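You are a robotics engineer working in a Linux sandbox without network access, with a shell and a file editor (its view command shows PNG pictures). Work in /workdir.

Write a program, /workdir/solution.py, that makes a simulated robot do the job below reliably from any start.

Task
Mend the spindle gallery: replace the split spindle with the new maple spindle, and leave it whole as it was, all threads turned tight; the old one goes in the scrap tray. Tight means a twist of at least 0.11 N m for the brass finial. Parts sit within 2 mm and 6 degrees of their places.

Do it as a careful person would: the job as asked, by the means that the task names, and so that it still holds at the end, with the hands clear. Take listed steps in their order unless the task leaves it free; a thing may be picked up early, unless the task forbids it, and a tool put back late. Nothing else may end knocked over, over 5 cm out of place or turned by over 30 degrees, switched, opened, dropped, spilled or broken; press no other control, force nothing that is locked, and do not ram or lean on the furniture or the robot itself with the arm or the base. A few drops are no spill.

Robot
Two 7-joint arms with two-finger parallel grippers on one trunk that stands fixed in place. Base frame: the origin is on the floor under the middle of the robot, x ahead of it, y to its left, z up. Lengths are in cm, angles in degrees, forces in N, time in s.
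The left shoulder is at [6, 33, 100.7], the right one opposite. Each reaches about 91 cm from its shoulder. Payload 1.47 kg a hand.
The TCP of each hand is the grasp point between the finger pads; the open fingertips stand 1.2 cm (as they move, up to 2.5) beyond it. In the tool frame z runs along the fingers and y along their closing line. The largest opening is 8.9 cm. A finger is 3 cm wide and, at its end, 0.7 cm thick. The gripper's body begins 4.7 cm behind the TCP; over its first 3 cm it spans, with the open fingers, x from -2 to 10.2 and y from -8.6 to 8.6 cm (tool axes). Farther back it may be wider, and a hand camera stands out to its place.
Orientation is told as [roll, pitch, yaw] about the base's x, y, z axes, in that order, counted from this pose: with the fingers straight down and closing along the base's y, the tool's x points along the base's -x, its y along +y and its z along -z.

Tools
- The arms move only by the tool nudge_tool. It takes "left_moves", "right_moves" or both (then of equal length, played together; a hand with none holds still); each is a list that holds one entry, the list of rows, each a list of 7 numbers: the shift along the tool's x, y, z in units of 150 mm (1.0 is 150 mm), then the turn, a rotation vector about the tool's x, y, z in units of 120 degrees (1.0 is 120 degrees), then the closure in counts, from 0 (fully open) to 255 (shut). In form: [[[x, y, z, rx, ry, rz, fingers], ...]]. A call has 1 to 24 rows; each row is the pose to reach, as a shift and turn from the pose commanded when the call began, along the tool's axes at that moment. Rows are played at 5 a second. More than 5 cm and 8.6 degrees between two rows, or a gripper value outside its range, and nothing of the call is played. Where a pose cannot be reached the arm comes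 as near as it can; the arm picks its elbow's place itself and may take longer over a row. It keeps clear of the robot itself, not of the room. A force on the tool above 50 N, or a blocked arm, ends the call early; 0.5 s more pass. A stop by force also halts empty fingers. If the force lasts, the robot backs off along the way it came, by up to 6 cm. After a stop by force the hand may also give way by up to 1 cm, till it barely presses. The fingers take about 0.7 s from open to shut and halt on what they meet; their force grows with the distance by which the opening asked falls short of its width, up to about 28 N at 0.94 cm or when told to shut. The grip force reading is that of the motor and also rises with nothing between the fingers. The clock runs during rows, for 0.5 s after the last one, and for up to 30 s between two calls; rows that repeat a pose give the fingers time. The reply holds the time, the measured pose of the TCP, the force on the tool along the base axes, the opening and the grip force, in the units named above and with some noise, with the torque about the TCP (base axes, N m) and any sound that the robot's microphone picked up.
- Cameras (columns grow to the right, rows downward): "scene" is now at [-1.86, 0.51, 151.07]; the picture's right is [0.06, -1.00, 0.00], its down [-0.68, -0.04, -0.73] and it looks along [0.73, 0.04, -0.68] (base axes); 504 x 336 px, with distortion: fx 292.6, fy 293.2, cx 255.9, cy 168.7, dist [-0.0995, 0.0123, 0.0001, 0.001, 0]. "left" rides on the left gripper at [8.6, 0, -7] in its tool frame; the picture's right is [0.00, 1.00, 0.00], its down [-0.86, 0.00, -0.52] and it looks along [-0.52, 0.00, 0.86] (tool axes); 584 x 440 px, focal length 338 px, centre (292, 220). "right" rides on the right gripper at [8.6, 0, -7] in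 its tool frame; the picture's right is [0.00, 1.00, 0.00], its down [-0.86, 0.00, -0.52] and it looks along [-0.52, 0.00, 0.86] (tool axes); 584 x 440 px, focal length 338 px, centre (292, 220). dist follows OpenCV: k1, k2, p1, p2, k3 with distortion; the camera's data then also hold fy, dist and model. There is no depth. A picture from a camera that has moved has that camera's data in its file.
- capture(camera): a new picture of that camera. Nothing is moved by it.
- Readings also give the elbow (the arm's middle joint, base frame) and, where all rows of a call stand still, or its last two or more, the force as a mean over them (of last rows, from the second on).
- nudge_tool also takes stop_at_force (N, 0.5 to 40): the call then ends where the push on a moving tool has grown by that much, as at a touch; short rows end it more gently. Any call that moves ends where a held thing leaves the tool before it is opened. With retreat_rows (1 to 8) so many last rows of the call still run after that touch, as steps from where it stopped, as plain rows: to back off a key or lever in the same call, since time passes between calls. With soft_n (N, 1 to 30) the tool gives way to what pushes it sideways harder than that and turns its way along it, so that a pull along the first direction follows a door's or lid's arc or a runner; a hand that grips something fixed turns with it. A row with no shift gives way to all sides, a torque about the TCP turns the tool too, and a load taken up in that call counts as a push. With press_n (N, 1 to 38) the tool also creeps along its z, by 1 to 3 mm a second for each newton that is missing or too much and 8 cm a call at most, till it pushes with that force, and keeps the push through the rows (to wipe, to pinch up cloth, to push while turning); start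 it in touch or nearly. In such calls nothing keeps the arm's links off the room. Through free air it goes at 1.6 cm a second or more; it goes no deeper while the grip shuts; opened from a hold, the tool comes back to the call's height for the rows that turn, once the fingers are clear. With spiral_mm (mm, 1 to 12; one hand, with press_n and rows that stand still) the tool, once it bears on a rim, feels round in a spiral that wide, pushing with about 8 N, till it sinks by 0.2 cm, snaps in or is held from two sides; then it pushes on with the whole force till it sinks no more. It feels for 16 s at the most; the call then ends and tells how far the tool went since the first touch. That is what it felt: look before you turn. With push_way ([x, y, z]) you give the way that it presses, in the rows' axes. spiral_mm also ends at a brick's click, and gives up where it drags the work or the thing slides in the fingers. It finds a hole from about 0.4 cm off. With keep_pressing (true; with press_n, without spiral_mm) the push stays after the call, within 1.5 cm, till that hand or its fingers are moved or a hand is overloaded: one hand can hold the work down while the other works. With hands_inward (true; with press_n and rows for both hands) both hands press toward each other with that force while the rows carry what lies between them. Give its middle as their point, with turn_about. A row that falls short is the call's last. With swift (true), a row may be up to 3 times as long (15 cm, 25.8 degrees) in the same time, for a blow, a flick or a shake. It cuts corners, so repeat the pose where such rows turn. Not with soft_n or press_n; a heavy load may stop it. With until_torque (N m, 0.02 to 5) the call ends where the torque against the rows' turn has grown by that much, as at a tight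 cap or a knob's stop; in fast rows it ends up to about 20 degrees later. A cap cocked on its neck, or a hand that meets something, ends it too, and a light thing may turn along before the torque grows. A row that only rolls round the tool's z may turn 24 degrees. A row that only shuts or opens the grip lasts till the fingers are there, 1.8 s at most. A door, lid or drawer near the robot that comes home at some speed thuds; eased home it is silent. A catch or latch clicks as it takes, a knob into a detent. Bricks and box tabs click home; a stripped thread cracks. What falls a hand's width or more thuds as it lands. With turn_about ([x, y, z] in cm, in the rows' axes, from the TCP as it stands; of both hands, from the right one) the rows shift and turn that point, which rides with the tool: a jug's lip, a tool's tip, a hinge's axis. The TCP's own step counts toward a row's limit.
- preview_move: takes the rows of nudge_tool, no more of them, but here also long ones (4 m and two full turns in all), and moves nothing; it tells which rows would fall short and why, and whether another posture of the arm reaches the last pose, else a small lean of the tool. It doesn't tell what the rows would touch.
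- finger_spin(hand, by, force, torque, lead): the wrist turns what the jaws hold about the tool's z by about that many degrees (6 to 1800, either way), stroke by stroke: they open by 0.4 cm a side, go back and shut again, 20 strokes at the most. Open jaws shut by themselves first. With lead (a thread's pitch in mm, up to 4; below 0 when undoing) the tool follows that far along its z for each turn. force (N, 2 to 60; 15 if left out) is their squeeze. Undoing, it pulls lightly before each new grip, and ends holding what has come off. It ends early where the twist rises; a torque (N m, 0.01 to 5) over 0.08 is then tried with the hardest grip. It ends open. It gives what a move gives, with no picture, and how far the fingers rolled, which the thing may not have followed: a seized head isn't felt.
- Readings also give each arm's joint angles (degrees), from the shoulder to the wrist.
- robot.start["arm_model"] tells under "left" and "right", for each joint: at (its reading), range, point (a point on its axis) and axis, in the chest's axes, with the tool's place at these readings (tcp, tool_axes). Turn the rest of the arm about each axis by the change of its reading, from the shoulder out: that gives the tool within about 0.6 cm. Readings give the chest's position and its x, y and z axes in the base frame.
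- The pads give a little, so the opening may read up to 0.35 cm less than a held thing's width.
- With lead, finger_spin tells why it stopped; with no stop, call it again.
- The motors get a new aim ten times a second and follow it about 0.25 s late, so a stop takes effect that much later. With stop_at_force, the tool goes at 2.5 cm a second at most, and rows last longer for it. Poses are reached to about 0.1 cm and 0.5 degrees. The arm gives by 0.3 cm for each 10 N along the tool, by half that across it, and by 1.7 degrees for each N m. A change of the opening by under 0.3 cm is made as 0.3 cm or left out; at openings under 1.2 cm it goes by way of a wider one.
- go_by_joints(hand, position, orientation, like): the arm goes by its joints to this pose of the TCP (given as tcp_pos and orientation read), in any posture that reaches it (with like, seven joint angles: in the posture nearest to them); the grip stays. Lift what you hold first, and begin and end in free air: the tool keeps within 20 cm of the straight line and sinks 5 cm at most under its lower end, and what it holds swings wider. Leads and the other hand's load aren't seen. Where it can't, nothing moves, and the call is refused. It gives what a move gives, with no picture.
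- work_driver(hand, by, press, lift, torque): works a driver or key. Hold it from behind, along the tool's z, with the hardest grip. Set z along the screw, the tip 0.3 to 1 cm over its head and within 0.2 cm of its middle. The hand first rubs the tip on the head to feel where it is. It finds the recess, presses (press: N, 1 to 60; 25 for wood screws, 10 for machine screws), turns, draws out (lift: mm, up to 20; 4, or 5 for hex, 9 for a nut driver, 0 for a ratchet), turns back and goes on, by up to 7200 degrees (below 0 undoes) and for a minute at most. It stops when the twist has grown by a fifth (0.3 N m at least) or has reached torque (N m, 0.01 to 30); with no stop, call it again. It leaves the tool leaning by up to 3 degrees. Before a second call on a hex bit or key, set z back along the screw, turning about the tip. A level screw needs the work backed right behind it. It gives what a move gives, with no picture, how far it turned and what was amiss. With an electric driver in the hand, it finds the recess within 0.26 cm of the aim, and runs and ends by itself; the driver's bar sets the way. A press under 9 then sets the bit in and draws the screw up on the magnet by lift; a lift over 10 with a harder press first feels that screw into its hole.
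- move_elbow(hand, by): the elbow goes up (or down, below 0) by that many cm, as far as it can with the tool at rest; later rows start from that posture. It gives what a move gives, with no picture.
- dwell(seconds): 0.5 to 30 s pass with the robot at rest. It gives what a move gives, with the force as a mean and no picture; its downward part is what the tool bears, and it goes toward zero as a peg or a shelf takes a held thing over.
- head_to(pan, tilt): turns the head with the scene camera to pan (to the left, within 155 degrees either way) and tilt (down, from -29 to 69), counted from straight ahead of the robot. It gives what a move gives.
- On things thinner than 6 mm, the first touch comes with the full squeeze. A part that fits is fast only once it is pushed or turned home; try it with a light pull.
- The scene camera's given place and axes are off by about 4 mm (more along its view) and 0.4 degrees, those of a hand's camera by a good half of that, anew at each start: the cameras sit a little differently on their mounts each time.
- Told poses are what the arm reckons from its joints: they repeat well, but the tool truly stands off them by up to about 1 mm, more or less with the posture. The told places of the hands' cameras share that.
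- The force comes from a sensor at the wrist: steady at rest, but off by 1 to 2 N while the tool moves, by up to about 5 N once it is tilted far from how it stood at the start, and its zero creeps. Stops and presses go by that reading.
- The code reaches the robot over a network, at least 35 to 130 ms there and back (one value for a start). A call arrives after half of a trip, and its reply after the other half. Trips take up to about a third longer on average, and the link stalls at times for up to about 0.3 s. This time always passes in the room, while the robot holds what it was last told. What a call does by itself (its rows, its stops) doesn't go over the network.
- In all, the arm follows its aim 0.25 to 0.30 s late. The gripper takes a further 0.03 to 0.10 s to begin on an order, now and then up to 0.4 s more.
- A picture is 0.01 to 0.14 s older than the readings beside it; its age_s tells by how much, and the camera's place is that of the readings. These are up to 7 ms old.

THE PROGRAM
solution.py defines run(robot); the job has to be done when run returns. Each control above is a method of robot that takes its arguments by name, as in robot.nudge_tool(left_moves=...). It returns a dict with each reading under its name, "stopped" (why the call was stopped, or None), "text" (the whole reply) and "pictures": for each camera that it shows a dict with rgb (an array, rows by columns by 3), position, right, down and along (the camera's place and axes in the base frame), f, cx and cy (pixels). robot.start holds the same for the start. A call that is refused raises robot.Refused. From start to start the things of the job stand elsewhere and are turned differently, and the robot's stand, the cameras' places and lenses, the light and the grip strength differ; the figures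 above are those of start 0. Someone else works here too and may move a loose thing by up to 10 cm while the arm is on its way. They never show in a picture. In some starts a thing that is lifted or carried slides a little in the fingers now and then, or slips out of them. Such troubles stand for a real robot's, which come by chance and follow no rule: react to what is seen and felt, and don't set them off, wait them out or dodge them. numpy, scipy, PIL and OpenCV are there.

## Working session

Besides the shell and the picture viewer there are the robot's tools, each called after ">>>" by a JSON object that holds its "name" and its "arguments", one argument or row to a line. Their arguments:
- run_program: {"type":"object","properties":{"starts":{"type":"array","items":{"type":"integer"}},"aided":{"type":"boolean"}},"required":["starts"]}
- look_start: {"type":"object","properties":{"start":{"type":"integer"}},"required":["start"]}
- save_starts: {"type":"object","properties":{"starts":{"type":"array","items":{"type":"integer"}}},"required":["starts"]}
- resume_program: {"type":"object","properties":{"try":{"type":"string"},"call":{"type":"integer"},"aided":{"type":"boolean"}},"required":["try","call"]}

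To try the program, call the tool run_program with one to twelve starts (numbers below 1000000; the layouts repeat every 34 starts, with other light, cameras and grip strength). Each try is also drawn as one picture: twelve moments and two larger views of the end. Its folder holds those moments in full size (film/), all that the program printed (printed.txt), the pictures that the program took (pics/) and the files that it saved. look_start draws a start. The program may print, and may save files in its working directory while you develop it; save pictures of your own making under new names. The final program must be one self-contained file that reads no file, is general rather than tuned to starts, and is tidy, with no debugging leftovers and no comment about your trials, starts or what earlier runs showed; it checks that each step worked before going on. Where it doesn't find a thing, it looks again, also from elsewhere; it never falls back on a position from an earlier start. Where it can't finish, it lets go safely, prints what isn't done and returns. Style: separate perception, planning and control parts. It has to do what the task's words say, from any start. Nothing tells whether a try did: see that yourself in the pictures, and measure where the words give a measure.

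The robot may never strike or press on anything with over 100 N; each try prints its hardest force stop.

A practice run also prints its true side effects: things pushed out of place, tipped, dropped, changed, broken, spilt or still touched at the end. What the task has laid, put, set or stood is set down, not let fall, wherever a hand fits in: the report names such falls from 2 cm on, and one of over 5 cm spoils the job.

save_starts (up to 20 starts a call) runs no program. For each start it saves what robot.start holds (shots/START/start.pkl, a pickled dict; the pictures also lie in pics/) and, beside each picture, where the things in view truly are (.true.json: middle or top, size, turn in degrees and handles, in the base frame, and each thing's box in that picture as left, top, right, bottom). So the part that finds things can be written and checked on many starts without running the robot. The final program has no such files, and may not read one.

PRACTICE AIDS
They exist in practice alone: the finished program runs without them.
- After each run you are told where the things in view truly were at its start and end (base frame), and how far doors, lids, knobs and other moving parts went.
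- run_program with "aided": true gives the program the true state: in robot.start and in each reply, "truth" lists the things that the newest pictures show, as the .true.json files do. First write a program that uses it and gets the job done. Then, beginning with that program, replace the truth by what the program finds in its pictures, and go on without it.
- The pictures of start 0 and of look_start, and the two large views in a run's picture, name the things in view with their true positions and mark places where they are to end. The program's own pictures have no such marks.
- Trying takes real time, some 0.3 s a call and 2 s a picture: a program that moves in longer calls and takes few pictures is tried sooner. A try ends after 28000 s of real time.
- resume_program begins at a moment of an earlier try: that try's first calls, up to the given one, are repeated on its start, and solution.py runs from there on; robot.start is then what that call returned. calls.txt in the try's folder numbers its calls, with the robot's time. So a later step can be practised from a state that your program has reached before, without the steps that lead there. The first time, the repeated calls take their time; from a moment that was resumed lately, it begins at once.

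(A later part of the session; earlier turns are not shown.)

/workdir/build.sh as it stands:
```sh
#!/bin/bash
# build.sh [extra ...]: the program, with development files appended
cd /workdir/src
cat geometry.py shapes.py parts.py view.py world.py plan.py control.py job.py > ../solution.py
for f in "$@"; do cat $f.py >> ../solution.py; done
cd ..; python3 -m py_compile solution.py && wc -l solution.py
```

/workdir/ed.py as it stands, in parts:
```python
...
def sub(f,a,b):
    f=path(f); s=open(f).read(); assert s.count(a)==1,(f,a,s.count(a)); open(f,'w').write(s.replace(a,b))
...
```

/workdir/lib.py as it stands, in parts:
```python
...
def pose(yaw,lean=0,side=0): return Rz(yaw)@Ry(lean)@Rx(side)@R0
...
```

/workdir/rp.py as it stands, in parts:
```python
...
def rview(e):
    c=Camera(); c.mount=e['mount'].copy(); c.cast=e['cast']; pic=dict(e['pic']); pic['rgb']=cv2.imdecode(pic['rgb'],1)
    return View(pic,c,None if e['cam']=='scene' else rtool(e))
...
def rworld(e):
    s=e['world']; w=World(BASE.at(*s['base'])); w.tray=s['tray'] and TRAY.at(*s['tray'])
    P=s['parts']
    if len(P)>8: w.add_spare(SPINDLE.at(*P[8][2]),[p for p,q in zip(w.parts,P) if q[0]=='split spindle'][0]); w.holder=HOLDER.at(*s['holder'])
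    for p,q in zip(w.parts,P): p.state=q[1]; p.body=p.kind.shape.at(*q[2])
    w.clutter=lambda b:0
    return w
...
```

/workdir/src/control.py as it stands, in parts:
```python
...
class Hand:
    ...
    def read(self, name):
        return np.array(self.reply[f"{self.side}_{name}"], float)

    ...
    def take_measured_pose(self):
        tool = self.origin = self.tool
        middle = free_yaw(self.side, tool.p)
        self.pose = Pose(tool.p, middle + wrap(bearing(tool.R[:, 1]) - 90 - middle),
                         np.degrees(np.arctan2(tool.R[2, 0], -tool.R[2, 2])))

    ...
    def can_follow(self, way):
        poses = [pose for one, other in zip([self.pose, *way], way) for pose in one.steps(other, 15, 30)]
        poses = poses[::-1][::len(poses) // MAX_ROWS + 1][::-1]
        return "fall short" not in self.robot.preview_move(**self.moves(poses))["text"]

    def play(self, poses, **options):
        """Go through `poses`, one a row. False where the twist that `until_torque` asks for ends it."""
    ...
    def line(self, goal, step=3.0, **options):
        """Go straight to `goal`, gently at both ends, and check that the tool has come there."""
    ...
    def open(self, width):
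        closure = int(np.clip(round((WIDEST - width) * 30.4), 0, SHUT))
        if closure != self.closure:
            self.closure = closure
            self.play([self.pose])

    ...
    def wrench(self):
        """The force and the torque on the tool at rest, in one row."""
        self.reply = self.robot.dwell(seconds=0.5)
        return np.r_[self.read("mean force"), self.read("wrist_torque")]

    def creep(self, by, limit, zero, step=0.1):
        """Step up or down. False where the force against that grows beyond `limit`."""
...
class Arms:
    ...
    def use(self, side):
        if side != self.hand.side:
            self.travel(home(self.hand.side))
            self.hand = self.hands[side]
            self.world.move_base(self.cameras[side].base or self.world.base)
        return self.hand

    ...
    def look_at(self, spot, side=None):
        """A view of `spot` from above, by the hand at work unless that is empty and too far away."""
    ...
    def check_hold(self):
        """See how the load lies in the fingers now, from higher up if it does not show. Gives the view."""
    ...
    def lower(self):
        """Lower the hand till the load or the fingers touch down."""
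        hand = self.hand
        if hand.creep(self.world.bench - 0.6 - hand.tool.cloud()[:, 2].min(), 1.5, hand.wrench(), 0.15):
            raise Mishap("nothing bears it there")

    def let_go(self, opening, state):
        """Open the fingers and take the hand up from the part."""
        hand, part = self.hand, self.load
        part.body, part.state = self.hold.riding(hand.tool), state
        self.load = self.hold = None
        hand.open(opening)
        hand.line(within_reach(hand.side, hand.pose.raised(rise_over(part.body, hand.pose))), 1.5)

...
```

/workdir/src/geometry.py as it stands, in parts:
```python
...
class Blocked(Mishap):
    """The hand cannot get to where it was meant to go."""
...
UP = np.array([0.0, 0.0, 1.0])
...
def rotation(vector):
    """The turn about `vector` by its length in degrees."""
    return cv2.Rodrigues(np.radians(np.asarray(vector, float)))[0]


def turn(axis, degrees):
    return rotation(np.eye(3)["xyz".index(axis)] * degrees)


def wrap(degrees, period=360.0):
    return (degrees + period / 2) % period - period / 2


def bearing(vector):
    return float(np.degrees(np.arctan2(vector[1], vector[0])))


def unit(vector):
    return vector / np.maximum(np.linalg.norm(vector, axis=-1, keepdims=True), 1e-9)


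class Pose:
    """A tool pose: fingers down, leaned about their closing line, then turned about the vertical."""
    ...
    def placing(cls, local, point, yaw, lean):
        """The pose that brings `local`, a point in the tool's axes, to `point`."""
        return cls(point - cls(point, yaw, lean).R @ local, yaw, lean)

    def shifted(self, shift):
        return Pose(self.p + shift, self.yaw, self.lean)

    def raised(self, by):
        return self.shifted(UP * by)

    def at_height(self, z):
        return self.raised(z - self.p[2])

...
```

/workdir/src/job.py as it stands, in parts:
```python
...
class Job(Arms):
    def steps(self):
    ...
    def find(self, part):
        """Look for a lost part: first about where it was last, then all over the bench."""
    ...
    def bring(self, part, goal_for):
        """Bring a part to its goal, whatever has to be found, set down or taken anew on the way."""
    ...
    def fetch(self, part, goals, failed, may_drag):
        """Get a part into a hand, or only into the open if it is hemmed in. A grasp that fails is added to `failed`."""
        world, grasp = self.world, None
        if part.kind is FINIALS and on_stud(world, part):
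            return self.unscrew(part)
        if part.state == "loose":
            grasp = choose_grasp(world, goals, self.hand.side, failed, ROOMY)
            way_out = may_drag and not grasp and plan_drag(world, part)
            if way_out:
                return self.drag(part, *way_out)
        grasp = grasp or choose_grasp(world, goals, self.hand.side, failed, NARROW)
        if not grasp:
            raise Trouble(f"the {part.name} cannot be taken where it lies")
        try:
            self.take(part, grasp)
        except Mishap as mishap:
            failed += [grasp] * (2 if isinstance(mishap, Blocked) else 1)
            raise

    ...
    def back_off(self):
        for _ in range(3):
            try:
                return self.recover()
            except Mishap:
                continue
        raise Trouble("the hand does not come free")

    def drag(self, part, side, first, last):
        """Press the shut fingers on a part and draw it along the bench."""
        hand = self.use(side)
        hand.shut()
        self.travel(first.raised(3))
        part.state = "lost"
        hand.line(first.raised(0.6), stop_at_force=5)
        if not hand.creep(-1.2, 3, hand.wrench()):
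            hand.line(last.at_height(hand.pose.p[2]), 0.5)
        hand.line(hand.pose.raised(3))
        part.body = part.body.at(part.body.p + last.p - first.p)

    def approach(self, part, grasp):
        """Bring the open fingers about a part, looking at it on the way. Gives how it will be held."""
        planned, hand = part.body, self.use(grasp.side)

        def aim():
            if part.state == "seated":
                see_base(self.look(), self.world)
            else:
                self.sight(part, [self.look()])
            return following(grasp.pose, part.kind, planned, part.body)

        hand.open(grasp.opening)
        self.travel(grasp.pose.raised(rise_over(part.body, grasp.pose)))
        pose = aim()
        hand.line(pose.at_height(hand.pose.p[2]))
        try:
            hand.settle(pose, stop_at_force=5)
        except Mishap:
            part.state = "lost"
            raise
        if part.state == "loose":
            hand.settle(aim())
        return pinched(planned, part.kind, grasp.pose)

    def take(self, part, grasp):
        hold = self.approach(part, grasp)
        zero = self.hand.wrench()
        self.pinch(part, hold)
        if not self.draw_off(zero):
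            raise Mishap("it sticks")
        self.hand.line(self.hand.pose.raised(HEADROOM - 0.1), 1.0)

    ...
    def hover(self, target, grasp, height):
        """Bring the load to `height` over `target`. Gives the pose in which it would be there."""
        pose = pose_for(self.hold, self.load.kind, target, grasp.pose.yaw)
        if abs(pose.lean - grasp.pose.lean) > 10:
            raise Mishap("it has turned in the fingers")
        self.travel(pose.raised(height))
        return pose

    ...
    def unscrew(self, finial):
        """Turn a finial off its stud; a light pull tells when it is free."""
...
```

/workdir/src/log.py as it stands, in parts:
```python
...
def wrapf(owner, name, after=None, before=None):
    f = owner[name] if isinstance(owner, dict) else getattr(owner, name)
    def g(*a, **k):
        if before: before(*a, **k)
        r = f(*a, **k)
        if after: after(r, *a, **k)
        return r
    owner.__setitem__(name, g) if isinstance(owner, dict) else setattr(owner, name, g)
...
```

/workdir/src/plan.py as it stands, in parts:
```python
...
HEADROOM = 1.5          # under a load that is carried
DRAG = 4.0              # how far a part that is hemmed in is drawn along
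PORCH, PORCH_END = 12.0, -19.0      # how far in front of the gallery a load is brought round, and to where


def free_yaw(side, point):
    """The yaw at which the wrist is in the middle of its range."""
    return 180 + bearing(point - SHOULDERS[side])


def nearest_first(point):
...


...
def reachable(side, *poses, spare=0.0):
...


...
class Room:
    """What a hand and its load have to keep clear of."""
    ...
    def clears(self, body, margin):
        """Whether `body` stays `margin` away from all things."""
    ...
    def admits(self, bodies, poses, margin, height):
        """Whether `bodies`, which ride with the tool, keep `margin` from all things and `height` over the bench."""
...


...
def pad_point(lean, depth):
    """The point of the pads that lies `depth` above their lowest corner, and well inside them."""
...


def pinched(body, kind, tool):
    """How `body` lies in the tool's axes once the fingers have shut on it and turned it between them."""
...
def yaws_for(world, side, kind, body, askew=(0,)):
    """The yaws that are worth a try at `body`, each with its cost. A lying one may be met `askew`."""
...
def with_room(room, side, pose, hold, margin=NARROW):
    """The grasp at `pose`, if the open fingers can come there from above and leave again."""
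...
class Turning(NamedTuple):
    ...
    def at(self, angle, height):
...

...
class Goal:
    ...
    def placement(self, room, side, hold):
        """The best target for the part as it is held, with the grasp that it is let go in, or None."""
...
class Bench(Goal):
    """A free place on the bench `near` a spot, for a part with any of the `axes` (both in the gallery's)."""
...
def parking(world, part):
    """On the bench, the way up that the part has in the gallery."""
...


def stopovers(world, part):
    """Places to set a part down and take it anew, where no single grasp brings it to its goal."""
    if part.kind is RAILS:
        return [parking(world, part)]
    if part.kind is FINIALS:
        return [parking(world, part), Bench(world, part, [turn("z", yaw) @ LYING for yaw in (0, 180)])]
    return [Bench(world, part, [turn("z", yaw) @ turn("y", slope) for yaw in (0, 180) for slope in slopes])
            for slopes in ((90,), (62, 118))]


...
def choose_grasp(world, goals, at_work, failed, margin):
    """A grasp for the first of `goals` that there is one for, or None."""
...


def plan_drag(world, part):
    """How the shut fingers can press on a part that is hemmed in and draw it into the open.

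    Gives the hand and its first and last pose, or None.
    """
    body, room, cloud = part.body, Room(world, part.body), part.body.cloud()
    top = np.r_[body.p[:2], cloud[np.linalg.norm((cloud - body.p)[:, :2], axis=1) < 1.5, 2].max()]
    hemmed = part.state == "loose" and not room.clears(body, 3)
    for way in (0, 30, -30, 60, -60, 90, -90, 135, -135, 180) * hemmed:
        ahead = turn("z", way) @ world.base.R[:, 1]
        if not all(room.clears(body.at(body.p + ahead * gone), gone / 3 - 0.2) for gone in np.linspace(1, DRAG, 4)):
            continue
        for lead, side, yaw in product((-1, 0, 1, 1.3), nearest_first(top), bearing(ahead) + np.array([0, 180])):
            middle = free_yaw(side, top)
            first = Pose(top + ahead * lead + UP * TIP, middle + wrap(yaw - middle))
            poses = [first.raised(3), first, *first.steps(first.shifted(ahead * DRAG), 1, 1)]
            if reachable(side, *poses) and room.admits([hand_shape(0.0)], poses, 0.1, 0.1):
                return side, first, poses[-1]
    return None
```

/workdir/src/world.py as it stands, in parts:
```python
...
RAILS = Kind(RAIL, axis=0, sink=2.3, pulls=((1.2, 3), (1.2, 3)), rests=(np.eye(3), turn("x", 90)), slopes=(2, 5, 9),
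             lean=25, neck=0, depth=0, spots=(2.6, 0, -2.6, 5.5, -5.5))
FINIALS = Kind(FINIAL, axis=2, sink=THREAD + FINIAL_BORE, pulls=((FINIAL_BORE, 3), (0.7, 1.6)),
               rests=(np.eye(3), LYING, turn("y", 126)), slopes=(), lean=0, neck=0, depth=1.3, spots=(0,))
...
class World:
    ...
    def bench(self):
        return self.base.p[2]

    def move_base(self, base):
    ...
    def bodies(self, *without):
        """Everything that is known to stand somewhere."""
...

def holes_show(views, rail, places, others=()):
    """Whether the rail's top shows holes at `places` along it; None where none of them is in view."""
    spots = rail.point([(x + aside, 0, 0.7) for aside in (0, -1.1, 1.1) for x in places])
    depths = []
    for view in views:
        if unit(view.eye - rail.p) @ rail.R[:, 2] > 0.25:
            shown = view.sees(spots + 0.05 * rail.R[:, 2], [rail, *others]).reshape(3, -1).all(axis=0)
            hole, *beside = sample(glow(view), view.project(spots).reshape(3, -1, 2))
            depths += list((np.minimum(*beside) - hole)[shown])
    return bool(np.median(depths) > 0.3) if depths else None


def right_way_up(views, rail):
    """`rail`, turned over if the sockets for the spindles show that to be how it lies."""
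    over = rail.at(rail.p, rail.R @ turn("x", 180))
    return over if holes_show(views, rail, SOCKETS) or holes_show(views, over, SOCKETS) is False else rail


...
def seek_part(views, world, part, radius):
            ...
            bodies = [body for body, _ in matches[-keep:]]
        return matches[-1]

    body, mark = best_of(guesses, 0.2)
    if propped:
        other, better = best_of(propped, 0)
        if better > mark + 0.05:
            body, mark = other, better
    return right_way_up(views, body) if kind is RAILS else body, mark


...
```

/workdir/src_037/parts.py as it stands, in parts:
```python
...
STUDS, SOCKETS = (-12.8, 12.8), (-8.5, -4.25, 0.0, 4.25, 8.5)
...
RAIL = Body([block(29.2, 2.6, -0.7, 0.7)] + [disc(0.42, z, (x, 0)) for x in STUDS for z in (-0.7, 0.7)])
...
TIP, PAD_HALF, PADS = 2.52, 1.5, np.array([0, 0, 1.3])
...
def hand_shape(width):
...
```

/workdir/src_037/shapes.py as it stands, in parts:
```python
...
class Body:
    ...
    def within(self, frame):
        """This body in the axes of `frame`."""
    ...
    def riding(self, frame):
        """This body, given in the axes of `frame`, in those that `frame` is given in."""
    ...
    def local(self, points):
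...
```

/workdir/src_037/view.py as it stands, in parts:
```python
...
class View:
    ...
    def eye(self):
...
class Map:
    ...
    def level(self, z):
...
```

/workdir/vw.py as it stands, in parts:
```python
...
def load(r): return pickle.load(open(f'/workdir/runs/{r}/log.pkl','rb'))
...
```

```bash
cd /workdir; cat src/view.py | sed -n 1,246p; cat rp.py; ls runs | tail -30
```

```text
# --------------------------------------------------------------------------------------
# Perception
# --------------------------------------------------------------------------------------

COLOUR_AXES = np.array([[0.33, 0.33, 0.33], [0.7, 0, -0.7], [-0.7, 1.4, -0.7]], np.float32)
MOUNT_FREEDOM = (0.2, 0.2, 0.3, 0.2, 0.2, 0.2)


def sample(image, pixels):
    pixels = np.asarray(pixels, np.float32)
    return cv2.remap(image, pixels[..., 0], pixels[..., 1], cv2.INTER_LINEAR, borderMode=cv2.BORDER_REPLICATE)


def ramp(values, low, high):
    return np.clip((values - low) / (high - low), 0, 1)


class Camera:
    """What has been learned of a camera: how it sits on its mount, how warm it shows the bench, and
    where it first saw the gallery's base. Each arm reckons its place a little differently."""

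    def __init__(self):
        self.mount, self.cast, self.base = np.zeros(6), None, None


class View:
    """A picture with its camera. `hand` is the body of the fingers that stand in it."""

    def __init__(self, picture, camera, hand=None):
        self.picture, self.camera = picture, camera
        self.rgb = cv2.GaussianBlur(picture["rgb"].astype(np.float32), (0, 0), 0.6)
        self.size = np.array(self.rgb.shape[1::-1])
        self.given_axes = np.array([picture[k] for k in ("right", "down", "along")], float).T
        self.focal = np.array([picture["f"], picture.get("fy", picture["f"])])
        self.centre = np.array([picture["cx"], picture["cy"]]) - 0.5
        self.bend = picture.get("dist", (0, 0))[:2]
        self.clear = 1 - self.cover([hand] if hand else [], 5)
        self.clear[:2] = self.clear[-2:] = self.clear[:, :2] = self.clear[:, -2:] = 0
        light, warmth = self.rgb.mean(axis=2), np.log((self.rgb[..., 0] + 10) / (self.rgb[..., 2] + 10))
        if camera.cast is None:
            camera.cast = np.percentile(warmth[light > np.median(light)], 35)
        self.warmth, self.light = warmth - np.float32(camera.cast), light / np.float32(np.percentile(light, 80))

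    @property
    def eye(self):
        return self.picture["position"] + self.given_axes @ self.camera.mount[:3]

    def project(self, points):
        local = (points - self.eye) @ self.given_axes @ rotation(self.camera.mount[3:])
        flat = local[..., :2] / np.maximum(local[..., 2:], 0.01)
        r2 = np.minimum((flat ** 2).sum(-1, keepdims=True), 3)
        return flat * (1 + self.bend[0] * r2 + self.bend[1] * r2 ** 2) * self.focal + self.centre

    def cover(self, bodies, margin=0):
        """The mask of the pixels that `bodies` cover."""
        mask = np.zeros(self.rgb.shape[:2], np.uint8)
        for body in bodies:
            for solid in body.solids:
                rings = np.clip(self.project(body.point(solid.rings)), -3000, 3000).round().astype(np.int32)
                for pair in zip(rings, rings[1:]):
                    cv2.fillConvexPoly(mask, cv2.convexHull(np.concatenate(pair)), 1)
        return cv2.dilate(mask, np.ones((2 * margin + 1,) * 2, np.uint8))

    def sees(self, points, bodies):
        """Which of `points` are in the picture and hidden neither by `bodies` nor by the fingers."""
        columns, rows = np.clip(self.project(points), 0, self.size - 1).round().astype(int).T
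        seen = self.clear[rows, columns] > 0
        sight = self.eye - points[seen]
        steps = np.r_[0.06, np.arange(0.15, 3, 0.15), np.arange(3, 10, 0.35), np.arange(10, 26, 0.8)]
        steps = np.minimum(steps, np.linalg.norm(sight, axis=1, keepdims=True))
        path = points[seen, None] + unit(sight)[:, None] * steps[..., None]
        hidden = np.zeros(len(path), bool)
        for body in bodies:
            hidden[~hidden] = body.holds(path[~hidden]).any(axis=1)
        seen[seen] = ~hidden
        return seen


def golden(view):
    """How much each pixel looks like maple or brass."""
    return ramp(view.warmth, 0.5, 0.72)


def dark_brown(view):
    return ramp(view.warmth, 0.1, 0.25) * ramp(view.light, 0.5, 0.38)


def steel_blue(view):
    return ramp(view.warmth, -0.06, -0.16) * ramp(view.light, 0.12, 0.2)


def bare(view):
    return ramp(np.abs(view.warmth), 0.35, 0.25) * ramp(view.light, 0.5, 0.62)


def glow(view):
    """High on light, warm wood; low on dark wood and in holes."""
    return view.warmth + np.log(view.light + 0.01)


def share(views, body, tone, others=()):
    """The mean of `tone` over what shows of `body`; 0 where next to nothing of it shows."""
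    local = body.local(body.cloud())
    size = np.ptp(local, axis=0)
    core, values = body.point(local * (1 - 0.45 * size.min() / size)), [np.zeros(3)]
    for view in views:
        shown = view.sees(core, others)
        if shown.any():
            values.append(sample(tone(view), view.project(core[shown])[:, None])[:, 0])
    return float(np.concatenate(values).mean())


class Edges:
    """The outline of some bodies in a view, kept in the axes of the first."""

    def __init__(self, view, bodies, others):
        middle, along, outward = map(np.concatenate, zip(*(body.outline(view.eye) for body in bodies)))
        seen = view.sees(middle + 0.03 * outward, [*bodies, *others])
        middle, along = middle[seen], along[seen]
        run = view.project(middle + along / 2) - view.project(middle - along / 2)
        self.view, self.local = view, bodies[0].local(middle)
        self.normal = unit(run[:, ::-1] * [1, -1])
        self.length = np.minimum(np.linalg.norm(run, axis=1), 6)
        self.target = self.strength = None

    def match(self, body, reach):
        """Take the strongest edge in the picture across each piece, within about `reach` pixels."""
        pixels = self.view.project(body.point(self.local))
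        steps = np.arange(-2 * reach - 2, 2 * reach + 2.1, 0.5)
        across = pixels[:, None] + steps[:, None] * self.normal[:, None]
        aside = self.normal[:, None, ::-1] * [1.3, -1.3]
        colours = sum(sample(self.view.rgb, across + k * aside) for k in (-1, 0, 1)) / 3
        change = np.linalg.norm((colours[:, 3:] - colours[:, :-3]) @ COLOUR_AXES.T, axis=2)
        change /= colours.mean(axis=(1, 2))[:, None] + 40
        offsets = (steps[4:-1] + steps[1:-4]) / 2
        before, here, after = change[:, :-2], change[:, 1:-1], change[:, 2:]
        strength = here / (here + 0.08) * ((here >= before) & (here > after))
        pick = np.arange(len(here)), np.argmax(strength * np.exp(-0.5 * (offsets / reach) ** 2), axis=1)
        bend = np.minimum(before[pick] - 2 * here[pick] + after[pick], -1e-6)
        offset = offsets[pick[1]] + np.clip(0.25 * (before[pick] - after[pick]) / bend, -0.25, 0.25)
        self.target, self.strength = pixels + offset[:, None] * self.normal, strength[pick]

    def misses(self, body):
        return ((self.view.project(body.point(self.local)) - self.target) * self.normal).sum(1)


def fit(views, bodies, freedom, others=(), reach=6, axes=np.eye(3), mount=None):
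    """Move `bodies` as one till their outlines lie on the edges in `views`.

    `freedom` tells how far they may be off, as shifts along and turns about `axes`, and `reach`
    how many pixels that may be. A `mount` that is given is corrected as well. Gives the first
    body as it was moved and the share of the outline that was found.
    """
    scale = np.r_[freedom, MOUNT_FREEDOM if mount is not None else np.zeros(6)]
    free, x = np.flatnonzero(scale), np.zeros(12)
    mount = np.zeros(6) if mount is None else mount
    first, lead = mount.copy(), bodies[0]

    def moved(x):
        step = x * scale
        mount[:] = first + step[6:]
        return lead.at(lead.p + axes @ step[:3], rotation(axes @ step[3:6]) @ lead.R)

    def misses(x):
        now = moved(x)
        return np.concatenate([edges.misses(now) for edges in outlines])

    for stage, pixels in enumerate(np.geomspace(reach, 1.5, 6)):
        now = moved(x)
        if stage % 2 == 0:
            group = [body.within(lead).riding(now) for body in bodies]
            outlines = [edges for edges in (Edges(view, group, others) for view in views) if len(edges.local)]
            if not outlines:
                return now, 0.0
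        for edges in outlines:
            edges.match(now, pixels)
        length = np.concatenate([edges.length for edges in outlines])
        strength = np.concatenate([edges.strength for edges in outlines])
        miss, step, width = misses(x), np.zeros(len(free)), 0.4 * pixels
        slopes = np.array([(misses(x + 0.01 * np.eye(12)[k]) - miss) / 0.01 for k in free]).T
        for _ in range(6):
            weight = length / 6 * (strength * width / (width ** 2 + (miss + slopes @ step) ** 2)) ** 2
            step = -np.linalg.solve(slopes.T @ (slopes * weight[:, None]) + np.eye(len(free)),
                                    slopes.T @ (weight * miss) + x[free])
        x[free] += step
    found = length * ramp(strength, 0.12, 0.5) * np.exp(-0.5 * misses(x) ** 2)
    return moved(x), float(found.sum() / (length.sum() + 10))


class Map:
    """A grid over the bench about `middle`, on which a tone is seen from above."""

    def __init__(self, views, tone, middle, half, step, known=()):
        self.step = step
        xs, ys = (c + np.arange(-h, h + step / 2, step) for c, h in zip(middle, half))
        self.grid = np.stack(np.meshgrid(xs, ys, [0.0], indexing="ij"), axis=-1)[:, :, 0]
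        self.layers = [(view, tone(view), (view.clear * (1 - view.cover(known, 2))).astype(np.float32))
                       for view in views]
        self.levels = {}

    def level(self, z):
        if z not in self.levels:
            total, count = 0, 0
            for view, tone, shown in self.layers:
                pixels = view.project(self.grid + UP * z)
                weight = sample(shown, pixels)
                total, count = total + weight * sample(tone, pixels), count + weight
            self.levels[z] = total / np.maximum(count, 1)
        return self.levels[z]

    def match(self, bodies, heights, rim):
        """For each place: how well cuts through `bodies` at `heights` fill with the tone, and
        how free of it they are within `rim` around. The bodies stand about x = y = 0."""
        radius = max(np.abs(body.cloud()[:, :2]).max() for body in bodies) + 1.5 * rim
        ticks = np.arange(-int(radius / self.step), int(radius / self.step) + 1) * self.step
        patch = np.stack(np.meshgrid(ticks, ticks, [0.0], indexing="ij"), axis=-1)[:, :, 0]
        score = 0
        for z in heights:
            inside = np.any([body.holds(patch + UP * z, 0.01) for body in bodies], axis=0)
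            gap = cv2.distanceTransform((~inside).astype(np.uint8), cv2.DIST_L2, 3) * self.step
            around = (gap > 0.4 * rim) & (gap < 1.4 * rim)
            kernel = inside / max(inside.sum(), 1) - around / max(around.sum(), 1)
            score += cv2.filter2D(self.level(round(z, 1)), -1, kernel, borderType=cv2.BORDER_CONSTANT)
        return score / len(heights)

    def spill(self, body):
        """The mean of the tone just around `body`, where nothing known stands."""
        total, count = 0, 50
        for view, tone, shown in self.layers:
            rim = int(np.clip(0.2 * view.focal[0] / np.linalg.norm(view.eye - body.p), 2, 5))
            ring = (view.cover([body], 3 * rim) - view.cover([body], rim)) * shown
            total, count = total + (tone * ring).sum(), count + ring.sum()
        return total / count

    def search(self, poses, heights, rim, count):
        """The `count` best places, each as its score and the lead body of one of the groups in `poses`."""
        scores = np.array([self.match(group, heights, rim) for group in poses])
        best, found = scores.max(axis=0), []
        for _ in range(count):
            cell = np.unravel_index(best.argmax(), best.shape)
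            lead = poses[scores[(slice(None), *cell)].argmax()][0]
            found.append((float(best[cell]), lead.at(lead.p + self.grid[cell])))
            best[np.linalg.norm(self.grid - self.grid[cell], axis=2) < 3] = -1
        return found
from dev import *
src('geometry','shapes','parts','view','world','plan'); from dev import *
def entry(r,i): return load(r)[i]
def rview(e):
    c=Camera(); c.mount=e['mount'].copy(); c.cast=e['cast']; pic=dict(e['pic']); pic['rgb']=cv2.imdecode(pic['rgb'],1)
    return View(pic,c,None if e['cam']=='scene' else rtool(e))
def rtool(e): return fingers(round(e['width'],1)).at(*e['tool'])
def rworld(e):
    s=e['world']; w=World(BASE.at(*s['base'])); w.tray=s['tray'] and TRAY.at(*s['tray'])
    P=s['parts']
    if len(P)>8: w.add_spare(SPINDLE.at(*P[8][2]),[p for p,q in zip(w.parts,P) if q[0]=='split spindle'][0]); w.holder=HOLDER.at(*s['holder'])
    for p,q in zip(w.parts,P): p.state=q[1]; p.body=p.kind.shape.at(*q[2])
    w.clutter=lambda b:0
    return w
def part_of(w,name): return [p for p in w.parts if p.name==name][0]
def show(items,name='a'):
    ims=[]
    for e,extra in items:
        v=rview(e); ims.append(lab(draw(v,extra,1) if extra else v.picture['rgb'],'%d %s'%(e['n'],e['tag'][-30:])))
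    sheet(ims,name=name)
if __name__=='__main__':
    L=load(sys.argv[1]); show([(L[int(i)],[]) for i in sys.argv[2:]])
043_start230
043_start232
044_start226
044_start229
044_start232
044_start233
045_start238
045_start239
045_start240
045_start241
045_start242
045_start243
045_start244
045_start245
045_start246
045_start247
045_start248
045_start249
046_start239
046_start250
046_start251
046_start252
046_start253
046_start254
046_start255
046_start256
046_start257
046_start258
046_start259
046_start260
```

```bash
cd /workdir; cat dev.py; cat > /tmp/c.py <<'E'
from rp import *
ims=[]
for r in ('046_start254','046_start250','045_start241'):
    L=load(r)
    sv=[e for e in L if 'survey' in e['tag'] and e['cam']!='scene']
    e=[e for e in L if 'survey' not in e['tag']][0]
    w=rworld(e); 
    vs=[rview(x) for x in sv]
    for v,x in zip(vs,sv): v.camera.mount[:]=[y for y in L if y['cam']==x['cam']][-1]['mount']
    ch=Map(vs,bare,w.base.p,(36,70),0.5,w.bodies())
    im=(ch.level(w.bench)*255).astype(np.uint8)[::-1,::-1]
    ims.append(cv2.resize(im,None,fx=2,fy=2,interpolation=cv2.INTER_NEAREST))
cv2.imwrite('pics/a.png',np.vstack(ims))
E
PYTHONPATH=. python3 /tmp/c.py
```

```text
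import pickle,sys,time,cv2,numpy as np
from vw import *
np.set_printoptions(precision=2,suppress=True,linewidth=170)
def src(*names):
    for n in names: exec(compile(open(f'/workdir/src/{n}.py').read(),n,'exec'),globals())
def T(e,name,near=None):
    c=[t for t in e['truth'] if t['name']==name and 'centre' in t]
    if near is not None: c.sort(key=lambda t:np.linalg.norm(np.array(t['centre'])-near))
    return c[0] if c else None
def draw(v,bodies,zoom=2,crop=None,others=(),col=(0,255,255)):
    im=v.picture['rgb']; x0,y0,x1,y1=crop or (0,0,im.shape[1],im.shape[0])
    M=np.array([[zoom,0,(0.5-x0)*zoom-0.5],[0,zoom,(0.5-y0)*zoom-0.5]],float)
    out=cv2.warpAffine(np.ascontiguousarray(im),M,(int((x1-x0)*zoom),int((y1-y0)*zoom)),flags=cv2.INTER_CUBIC)
    for k,b in enumerate(bodies):
        e=Edges(v,[b],[*others,*bodies[:k],*bodies[k+1:]])
        for p in v.project(b.point(e.local)):
            q=M@[*p,1]; cv2.circle(out,(int(q[0]*16),int(q[1]*16)),16,col,-1,cv2.LINE_AA,4)
    return out
def around(v,p,r):
    c=v.project(np.array(p,float)); return (int(c[0]-r),int(c[1]-r),int(c[0]+r),int(c[1]+r))
RUNS=['021_start1','021_start2','021_start3']+['022_start%d'%k for k in (0,1,3,4,5,6,7,8,9,10,11,12)]
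def tool(e): return np.array(e['tcp_pos']), Rotation.from_euler('xyz',e['orientation'],degrees=True).as_matrix()@FINGERS_DOWN
def mkview(e,cam):
    if e['cam']=='scene': return View(e['pic'],cam)
    return View(e['pic'],cam,fingers(round(e['width'],1)).at(*tool(e)))
def gallery(G):
    Z=turn('z',90); g=np.array([G[0],G[1],80.0])
    P=lambda x,z: g+Z@[x,0,z]
    return dict(plinth=PLINTH.at(g,Z),base=BASE.at(g,Z),rail=RAIL.at(P(0,10.3),Z),f0=FINIAL.at(P(-12.8,12.6),Z),f1=FINIAL.at(P(12.8,12.6),Z),
      **{'s%d'%k:SPINDLE.at(P(x,6.1),Z) for k,x in enumerate(SOCKETS)},holder=HOLDER.at(g+[-3,23.5,0],Z),spare=SPINDLE.at(g+[-3,23.5,5.1],Z),tray=TRAY.at(g+[-3,-24.5,0]))Traceback (most recent call last):
  File "/tmp/c.py", line 1, in <module>
    from rp import *
  File "/workdir/rp.py", line 1, in <module>
    from dev import *
  File "/workdir/dev.py", line 1, in <module>
    import pickle,sys,time,cv2,numpy as np
ModuleNotFoundError: No module named 'cv2'
```

View /workdir/pics/a.png

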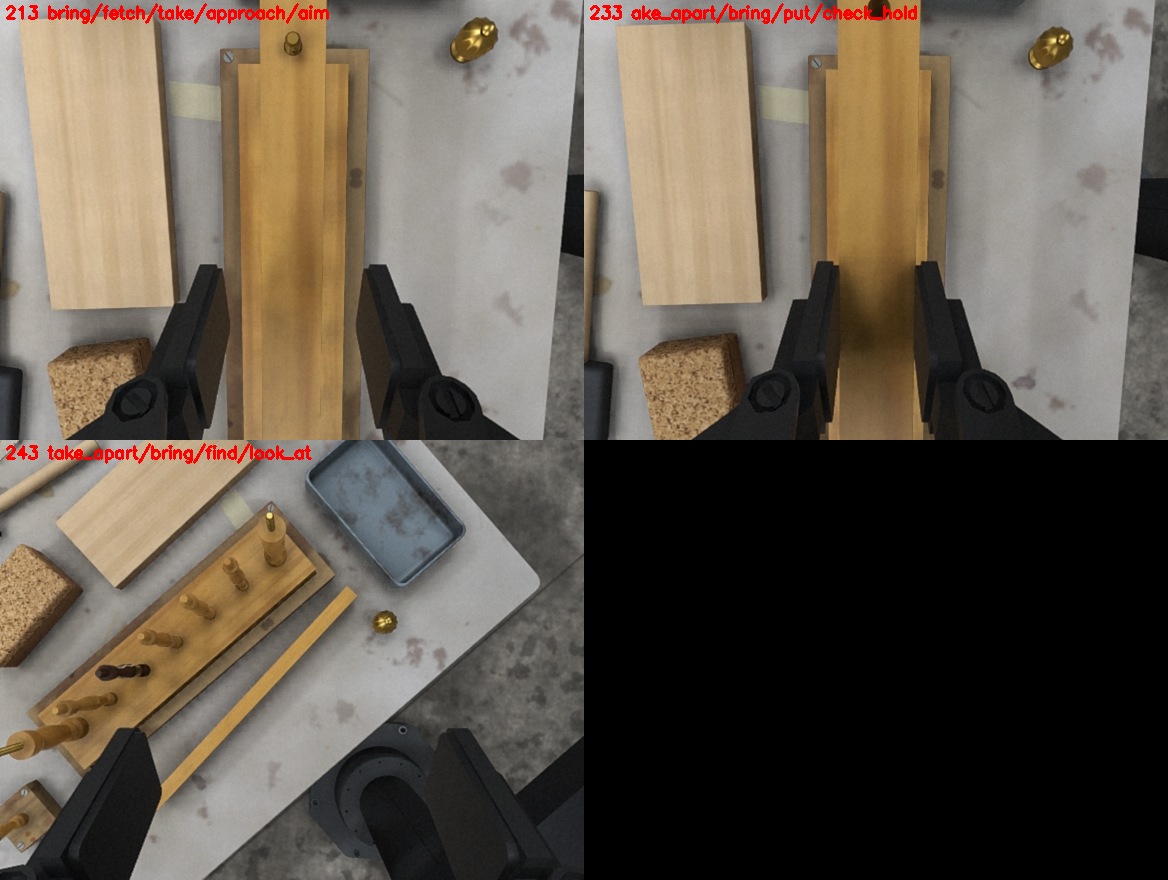

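```bash
cd /workdir; PYTHONPATH=.:$PYTHONPATH python3 /tmp/c.py
```

```text
(no output)
```

View /workdir/pics/a.png

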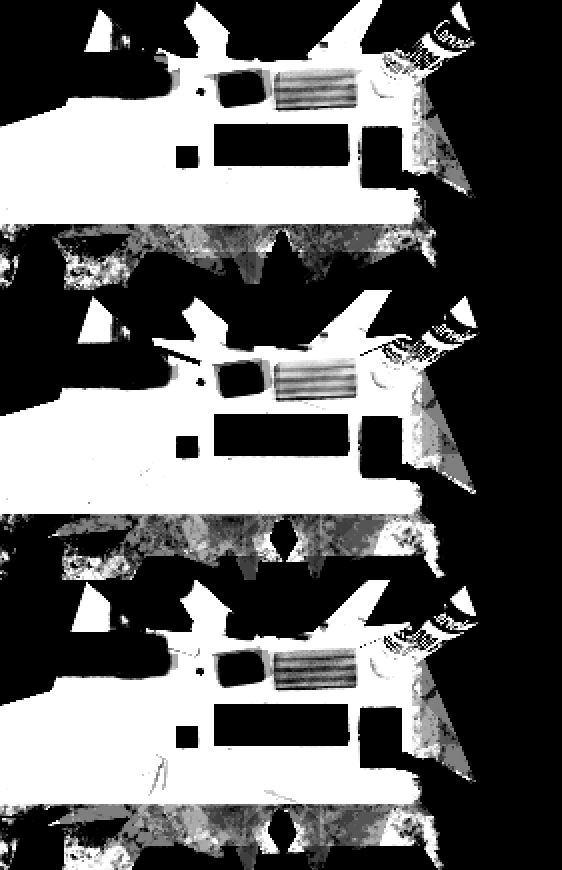

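```bash
cd /workdir; cp -r src src_046; cat ed.py; cat > /tmp/e.py <<'E'
from ed import *
s=open('src/plan.py').read()
i=s.index('def plan_drag(')
s=s[:i]+'''def plan_stroke(room, start, shift):
    """A hand, and its first and last pose, with which the shut fingertips go from `start` by `shift`; or None."""
    for side, yaw in product(nearest_first(start), bearing(shift) + np.array([0, 180])):
        middle = free_yaw(side, start)
        first = Pose(start + UP * TIP, middle + wrap(yaw - middle))
        poses = [first.raised(3), first, *first.steps(first.shifted(shift), 1, 1)]
        if reachable(side, *poses) and room.admits([hand_shape(0.0)], poses, 0.1, 0.1):
            return side, first, poses[-1]
    return None


def plan_drag(world, part):
    """A stroke that presses on a part that is hemmed in and draws it into the open, or None."""
    body, room, cloud = part.body, Room(world, part.body), part.body.cloud()
    top = np.r_[body.p[:2], cloud[np.linalg.norm((cloud - body.p)[:, :2], axis=1) < 1.5, 2].max()]
    for way, lead in product((0, 30, -30, 60, -60, 90, -90, 135, -135, 180), (-1, 0, 1, 1.3)):
        ahead = turn("z", way) @ world.base.R[:, 1]
        x, y, _ = world.base.local(body.p + ahead * DRAG)
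        if x > PORCH_END - 6 and y < PORCH + 3 and not room.clears(body, 3) and all(
                room.clears(body.at(body.p + ahead * gone), gone / 3 - 0.2) for gone in np.linspace(1, DRAG, 4)):
            stroke = plan_stroke(room, top + ahead * lead, ahead * DRAG)
            if stroke:
                return stroke
    return None


def plan_tip(world, rail):
    """A stroke that pushes a rail which lies on its side over onto its underside, or None."""
    body, room = rail.body, Room(world, rail.body)
    ahead = -unit(body.R[:, 2] * [1, 1, 0])
    fallen = body.at(body.p + ahead * 2.5)
    if world.base.local(fallen.p)[1] > PORCH + 4 or not room.clears(fallen, 1):
        return None
    return plan_stroke(room, body.p + UP * 1.3 - ahead * 2.8, ahead * 3.0)


def plan_flip(world, rail):
    """How a rail that lies upside down is taken by one end, swung through under the hand and laid down the
    other way round. Gives the grasp and the poses of that way, or None."""
    body, room, length = rail.body, Room(world, rail.body), RAILS.length + END_GRIP
    if not all(room.clears(body.at(body.p + body.R[:, 0] * along), 1) for along in (-7, 7)):
        return None
    for side, (first_lean, last_lean) in product(nearest_first(body.p), ((-40, 66), (62, -46))):
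        for _, yaw in sorted(yaws_for(world, side, RAILS, body)):
            ahead, pivot = turn("z", yaw)[:, 0] * np.sign(last_lean), pad_point(first_lean, 0.52)
            end = body.p - ahead * END_GRIP
            first = Pose.placing(pivot, end, yaw, first_lean)
            way = [first.raised(length + 1)]
            for angle in np.radians(np.linspace(0, 87, 16)):
                point = end + length * (1.15 * np.sin(angle) * ahead + np.cos(angle) * UP)
                way += way[-1].steps(Pose.placing(pivot, point, yaw, last_lean * min(1, 1.2 * np.cos(angle))), 3, 7)
            grasp = with_room(room, side, first, pinched(body, RAILS, first))
            if grasp and reachable(side, *way) and room.admits([hand_shape(grasp.opening)], way, 0.5, 0.1):
                return grasp, way
    return None
'''
open('src/plan.py','w').write(s)
sub('src/plan.py','''DRAG = 4.0              # how far a part that is hemmed in is drawn along
''','''DRAG = 4.0              # how far a part that is hemmed in is drawn along
END_GRIP = 12.0         # how far from its middle the rail is taken to be turned over
''')
sub('src/plan.py','''        return [parking(world, part)]
    if part.kind is FINIALS:''','''        fallen = [turn("z", yaw) @ turn("x", roll) for yaw in (0, 180) for roll in (90, 180)]
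        return [parking(world, part), Bench(world, part, fallen, (14, PORCH))]
    if part.kind is FINIALS:''')
sub('src/world.py','''def right_way_up(views, rail):
    """`rail`, turned over if the sockets for the spindles show that to be how it lies."""
    over = rail.at(rail.p, rail.R @ turn("x", 180))
    return over if holes_show(views, rail, SOCKETS) or holes_show(views, over, SOCKETS) is False else rail
''','''def right_way_up(views, rail, others):
    """`rail`, turned over if the sockets for the spindles show that to be how it lies."""
    over = rail.at(rail.p, rail.R @ turn("x", 180))
    on_top, below = (holes_show(views, body, SOCKETS, others) for body in (rail, over))
    return over if on_top or below is False else rail
''')
sub('src/world.py','right_way_up(views, body) if kind','right_way_up(views, body, world.bodies()) if kind')
sub('src/world.py','def holes_show(views, rail, places, others=()):','def holes_show(views, rail, places, others):')
sub('src/job.py','''            return self.unscrew(part)
        if part.state == "loose":''','''            return self.unscrew(part)
        if part.kind is RAILS and part.body.R[2, 2] < 0.5 and self.turn_up(part):
            return None
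        if part.state == "loose":''')
sub('src/job.py','''"""Press the shut fingers on a part and draw it along the bench."""''','''"""Lower the shut fingers onto a part or just beside it, and take it along in a level stroke."""''')
sub('src/job.py','''        if not hand.creep(-1.2, 3, hand.wrench()):
            hand.line(last.at_height(hand.pose.p[2]), 0.5)
''','''        hand.creep(-1.2, 3, hand.wrench())
        hand.line(last.at_height(hand.pose.p[2]), 0.5)
''')
sub('src/job.py','''    def approach(self, part, grasp):''','''    def turn_up(self, rail):
        """Turn the rail, which has fallen over, the right way up. False where it has no room for that."""
        world, body = self.world, rail.body
        if body.R[2, 2] > -0.5:
            views = [self.look_at(body.p + body.R[:, 2] * aside) for aside in (-14, 14)]
            rail.body = right_way_up(views, body, world.bodies(body))
            act, plan = self.drag, plan_tip(world, rail)
        else:
            act, plan = self.flip, plan_flip(world, rail)
        if plan:
            act(rail, *plan)
        return bool(plan)

    def flip(self, rail, grasp, way):
        """Swing the rail over by one end. It turns on between the pads once its other end bears on the bench."""
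        hand, lying = self.use(grasp.side), rail.body
        self.take(rail, grasp)
        if not hand.can_follow(way):
            raise Blocked("the arm cannot turn it over here")
        hand.line(way[0], 2.0)
        hand.play(way)
        self.hold = lying.within(hand.pose)
        self.lower()
        self.let_go(grasp.opening, "lost")

    def approach(self, part, grasp):''')
E
PYTHONPATH=.:$PYTHONPATH python3 /tmp/e.py; ./build.sh
cat > t_flip.py <<'E'
from rp import *
e=[e for e in load('046_start254') if e['n']==243][0]
for G in [(70,11),(65,-4),(55,11),(65,1),(65,11),(70,16),(60,6),(60,1),(65,6)]:
    w=rworld(e); d=np.r_[np.array(G)-w.base.p[:2],0]
    for p in w.parts: p.body=p.body.at(p.body.p+d)
    w.tray=w.tray.at(w.tray.p+d); w.holder=w.holder.at(w.holder.p+d); w.move_base(w.base.at(w.base.p+d))
    out=[]
    for x in (0,6,10,14,18,22,30,46):
        w.rail.body=RAIL.at((x,12,0.7),turn('x',180)).riding(w.base); w.rail.state='loose'
        f=plan_flip(w,w.rail); out.append(f and (f[0].side[0],int(f[0].pose.yaw),int(f[0].pose.lean),len(f[1])))
    print(G,out)
    out=[]
    for x,y,r in product((0,14,46),(8,12),(90,-90)):
        w.rail.body=RAIL.at((x,y,1.3),turn('x',r)).riding(w.base)
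        f=plan_tip(w,w.rail); out.append(f and f[0][0])
    print('    ',out)
E
python3 t_flip.py
```

```text
def path(f): return '/workdir/'+f if f.endswith('.py') else '/workdir/src/'+f+'.py'
def sub(f,a,b):
    f=path(f); s=open(f).read(); assert s.count(a)==1,(f,a,s.count(a)); open(f,'w').write(s.replace(a,b))
def between(f,a,b,new):
    f=path(f); s=open(f).read(); i=s.index(a); j=s.index(b,i+1) if b else len(s); open(f,'w').write(s[:i]+new+s[j:])
1939 solution.py
(70, 11) [None, None, ('l', 90, 62, 37), ('l', 270, -40, 42), ('l', 90, -40, 42), ('l', 90, -40, 42), ('l', 90, -40, 42), None]
     ['l', None, 'l', 'l', None, None, None, 'l', 'l', 'l', 'l', 'l']
(65, -4) [None, None, None, None, ('l', 90, 62, 37), ('l', 270, -40, 42), ('l', 90, -40, 42), ('l', 90, -40, 42)]
     ['r', None, 'r', 'r', 'l', None, 'l', 'l', 'l', 'l', 'l', 'l']
(55, 11) [None, None, ('l', 270, -40, 42), ('l', 90, -40, 42), ('l', 90, -40, 42), ('l', 90, -40, 42), ('l', 90, -40, 42), ('l', 270, 62, 37)]
     ['l', None, 'l', 'l', None, None, None, 'l', 'l', 'l', 'l', 'l']
(65, 1) [None, None, None, ('l', 90, 62, 37), ('l', 270, -40, 42), ('l', 90, -40, 42), ('l', 90, -40, 42), ('l', 90, -40, 42)]
     ['l', None, 'l', 'l', 'l', None, 'l', 'l', 'l', 'l', 'l', 'l']
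(65, 11) [None, None, ('l', 270, -40, 42), ('l', 90, -40, 42), ('l', 90, -40, 42), ('l', 90, -40, 42), ('l', 90, -40, 42), None]
     ['l', None, 'l', 'l', None, None, None, 'l', 'l', 'l', 'l', 'l']
(70, 16) [None, None, ('l', 270, -40, 42), ('l', 90, -40, 42), ('l', 90, -40, 42), ('l', 90, -40, 42), ('l', 270, 62, 37), None]
     ['l', None, 'l', 'l', None, None, None, 'l', 'l', 'l', 'l', 'l']
(60, 6) [None, None, ('l', 270, -40, 42), ('l', 90, -40, 42), ('l', 90, -40, 42), ('l', 90, -40, 42), ('l', 90, -40, 42), ('l', 90, -40, 42)]
     ['l', None, 'l', 'l', None, None, 'l', 'l', 'l', 'l', 'l', 'l']
(60, 1) [None, None, ('l', 90, 62, 37), ('l', 270, -40, 42), ('l', 90, -40, 42), ('l', 90, -40, 42), ('l', 90, -40, 42), ('l', 90, -40, 42)]
     ['l', None, 'l', 'l', 'l', None, 'l', 'l', 'l', 'l', 'l', 'l']
(65, 6) [None, None, ('l', 90, 62, 37), ('l', 270, -40, 42), ('l', 90, -40, 42), ('l', 90, -40, 42), ('l', 90, -40, 42), ('l', 270, 62, 37)]
     ['l', None, 'l', 'l', None, None, None, 'l', 'l', 'l', 'l', 'l']
```

```bash
cd /workdir; sed -i 's/Bench(world, part, fallen, (14, PORCH))/Bench(world, part, fallen, (20, PORCH))/' src/plan.py
cat > src/tip.py <<'E'

# ---- development only: lay the rail upside down or on its side, then recover ----
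def roll_drop(s, rail, x, y):
    w = s.world
    goal = Bench(w, rail, [turn('z', k) @ w.base.R.T @ RAIL.at((0, 0, 0), w.base.R @ turn('x', 0 if rail.body.R[2, 2] > 0 else 180)).R for k in (0, 180)], (x, 12))
    s.take(rail, choose_grasp(w, [goal], s.hand.side, [], 0.1)); s.check_hold()
    target, grasp = goal.placement(Room(w), s.hand.side, s.hold)
    s.hover(target, grasp, 6); h = s.hand; p0 = h.pose; c = s.hold.riding(p0).p
    def rolled(a, dz):
        R = rotation(-w.base.R[:, 0] * a); q = Pose(c + R @ (p0.p - c) + UP * dz + w.base.R[:, 1] * (y - 12) * a / 60, p0.yaw, p0.lean); q.R = R @ p0.R; return q
    h.play([rolled(a, 0) for a in np.linspace(0, 60, 10)[1:]] + [rolled(60, -d) for d in (1, 2, 3, 3.6, 3.6)])
    rail.body, rail.state, s.load, s.hold = s.hold.riding(h.tool), 'lost', None, None
    h.open(6.0); q = h.pose
    back = [rolled(60, -3.6) for k in range(3)]
    for k, b in enumerate(back): b.p = b.p - b.R[:, 2] * (k + 1) * 1.5
    h.play(back + [rolled(60, 0), rolled(60, 3)] + [rolled(a, 3) for a in np.linspace(60, 0, 10)[1:]]); h.take_measured_pose()
def cycle(s):
    w = s.world; rng = np.random.default_rng(); rail = w.rail
    for f in w.finials: s.bring(f, parking)
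    front = lambda w, p: Bench(w, p, [np.eye(3), turn('z', 180)], (20, 12))
    for k in range(4):
        tr('BRING trial', k)
        try:
            s.bring(rail, front)
            if k in (0, 2): s.flip(rail, *plan_flip(w, rail)); tr('FLIPPED'); s.find(rail)
            if k: roll_drop(s, rail, rng.uniform(2, 14), rng.uniform(8, 12)); tr('DROP')
            s.bring(rail, parking); tr('RECOVERED')
        except (Trouble, Mishap) as t: tr('MISHAP FAILED', t); s.back_off()
Job.steps = lambda s: [('survey', s.survey), ('cycle', lambda: cycle(s))]
Job.note = lambda s, part, m: tr('MISHAP', part.name, m, ps(s.hand.pose), s.hand.width)
_find = Job.find
def find2(s, part):
    try: _find(s, part)
    finally:
        c = [t for t in STATE['truth'] if t['name'] == NAMES.get(part.name, part.name) and 'centre' in t]
        tr('TRUE', *[(s.world.base.local(np.array(t['centre'])).round(1), t['tilt'], t['yaw']) for t in c])
Job.find = find2
wrapf(G_, 'plan_tip', lambda r, w, rail: tr('TIP', rail.body.R[:, 2] @ w.base.R, r and (r[0], ps(r[1]))))
wrapf(G_, 'plan_flip', lambda r, w, rail: tr('FLIP', r and (r[0].side, ps(r[0].pose))))
_flip = Job.flip
def flip2(s, rail, grasp, way):
    h = s.use(grasp.side); p = h.play
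    def play(poses, **o):
        if poses is not way: return p(poses, **o)
        for k in range(0, len(way), 4):
            p(way[k:k + 4]); tr('   flip', ps(h.pose), h.read('ft_force'), h.read('wrist_torque'), h.width, [(t['centre'], t['tilt']) for t in STATE['live'] if t['name'] == 'gallery rail' and 'centre' in t])
    h.play = play
    try: _flip(s, rail, grasp, way)
    finally: del h.play
Job.flip = flip2
E
./build.sh log tip
```

```text
2090 solution.py
```

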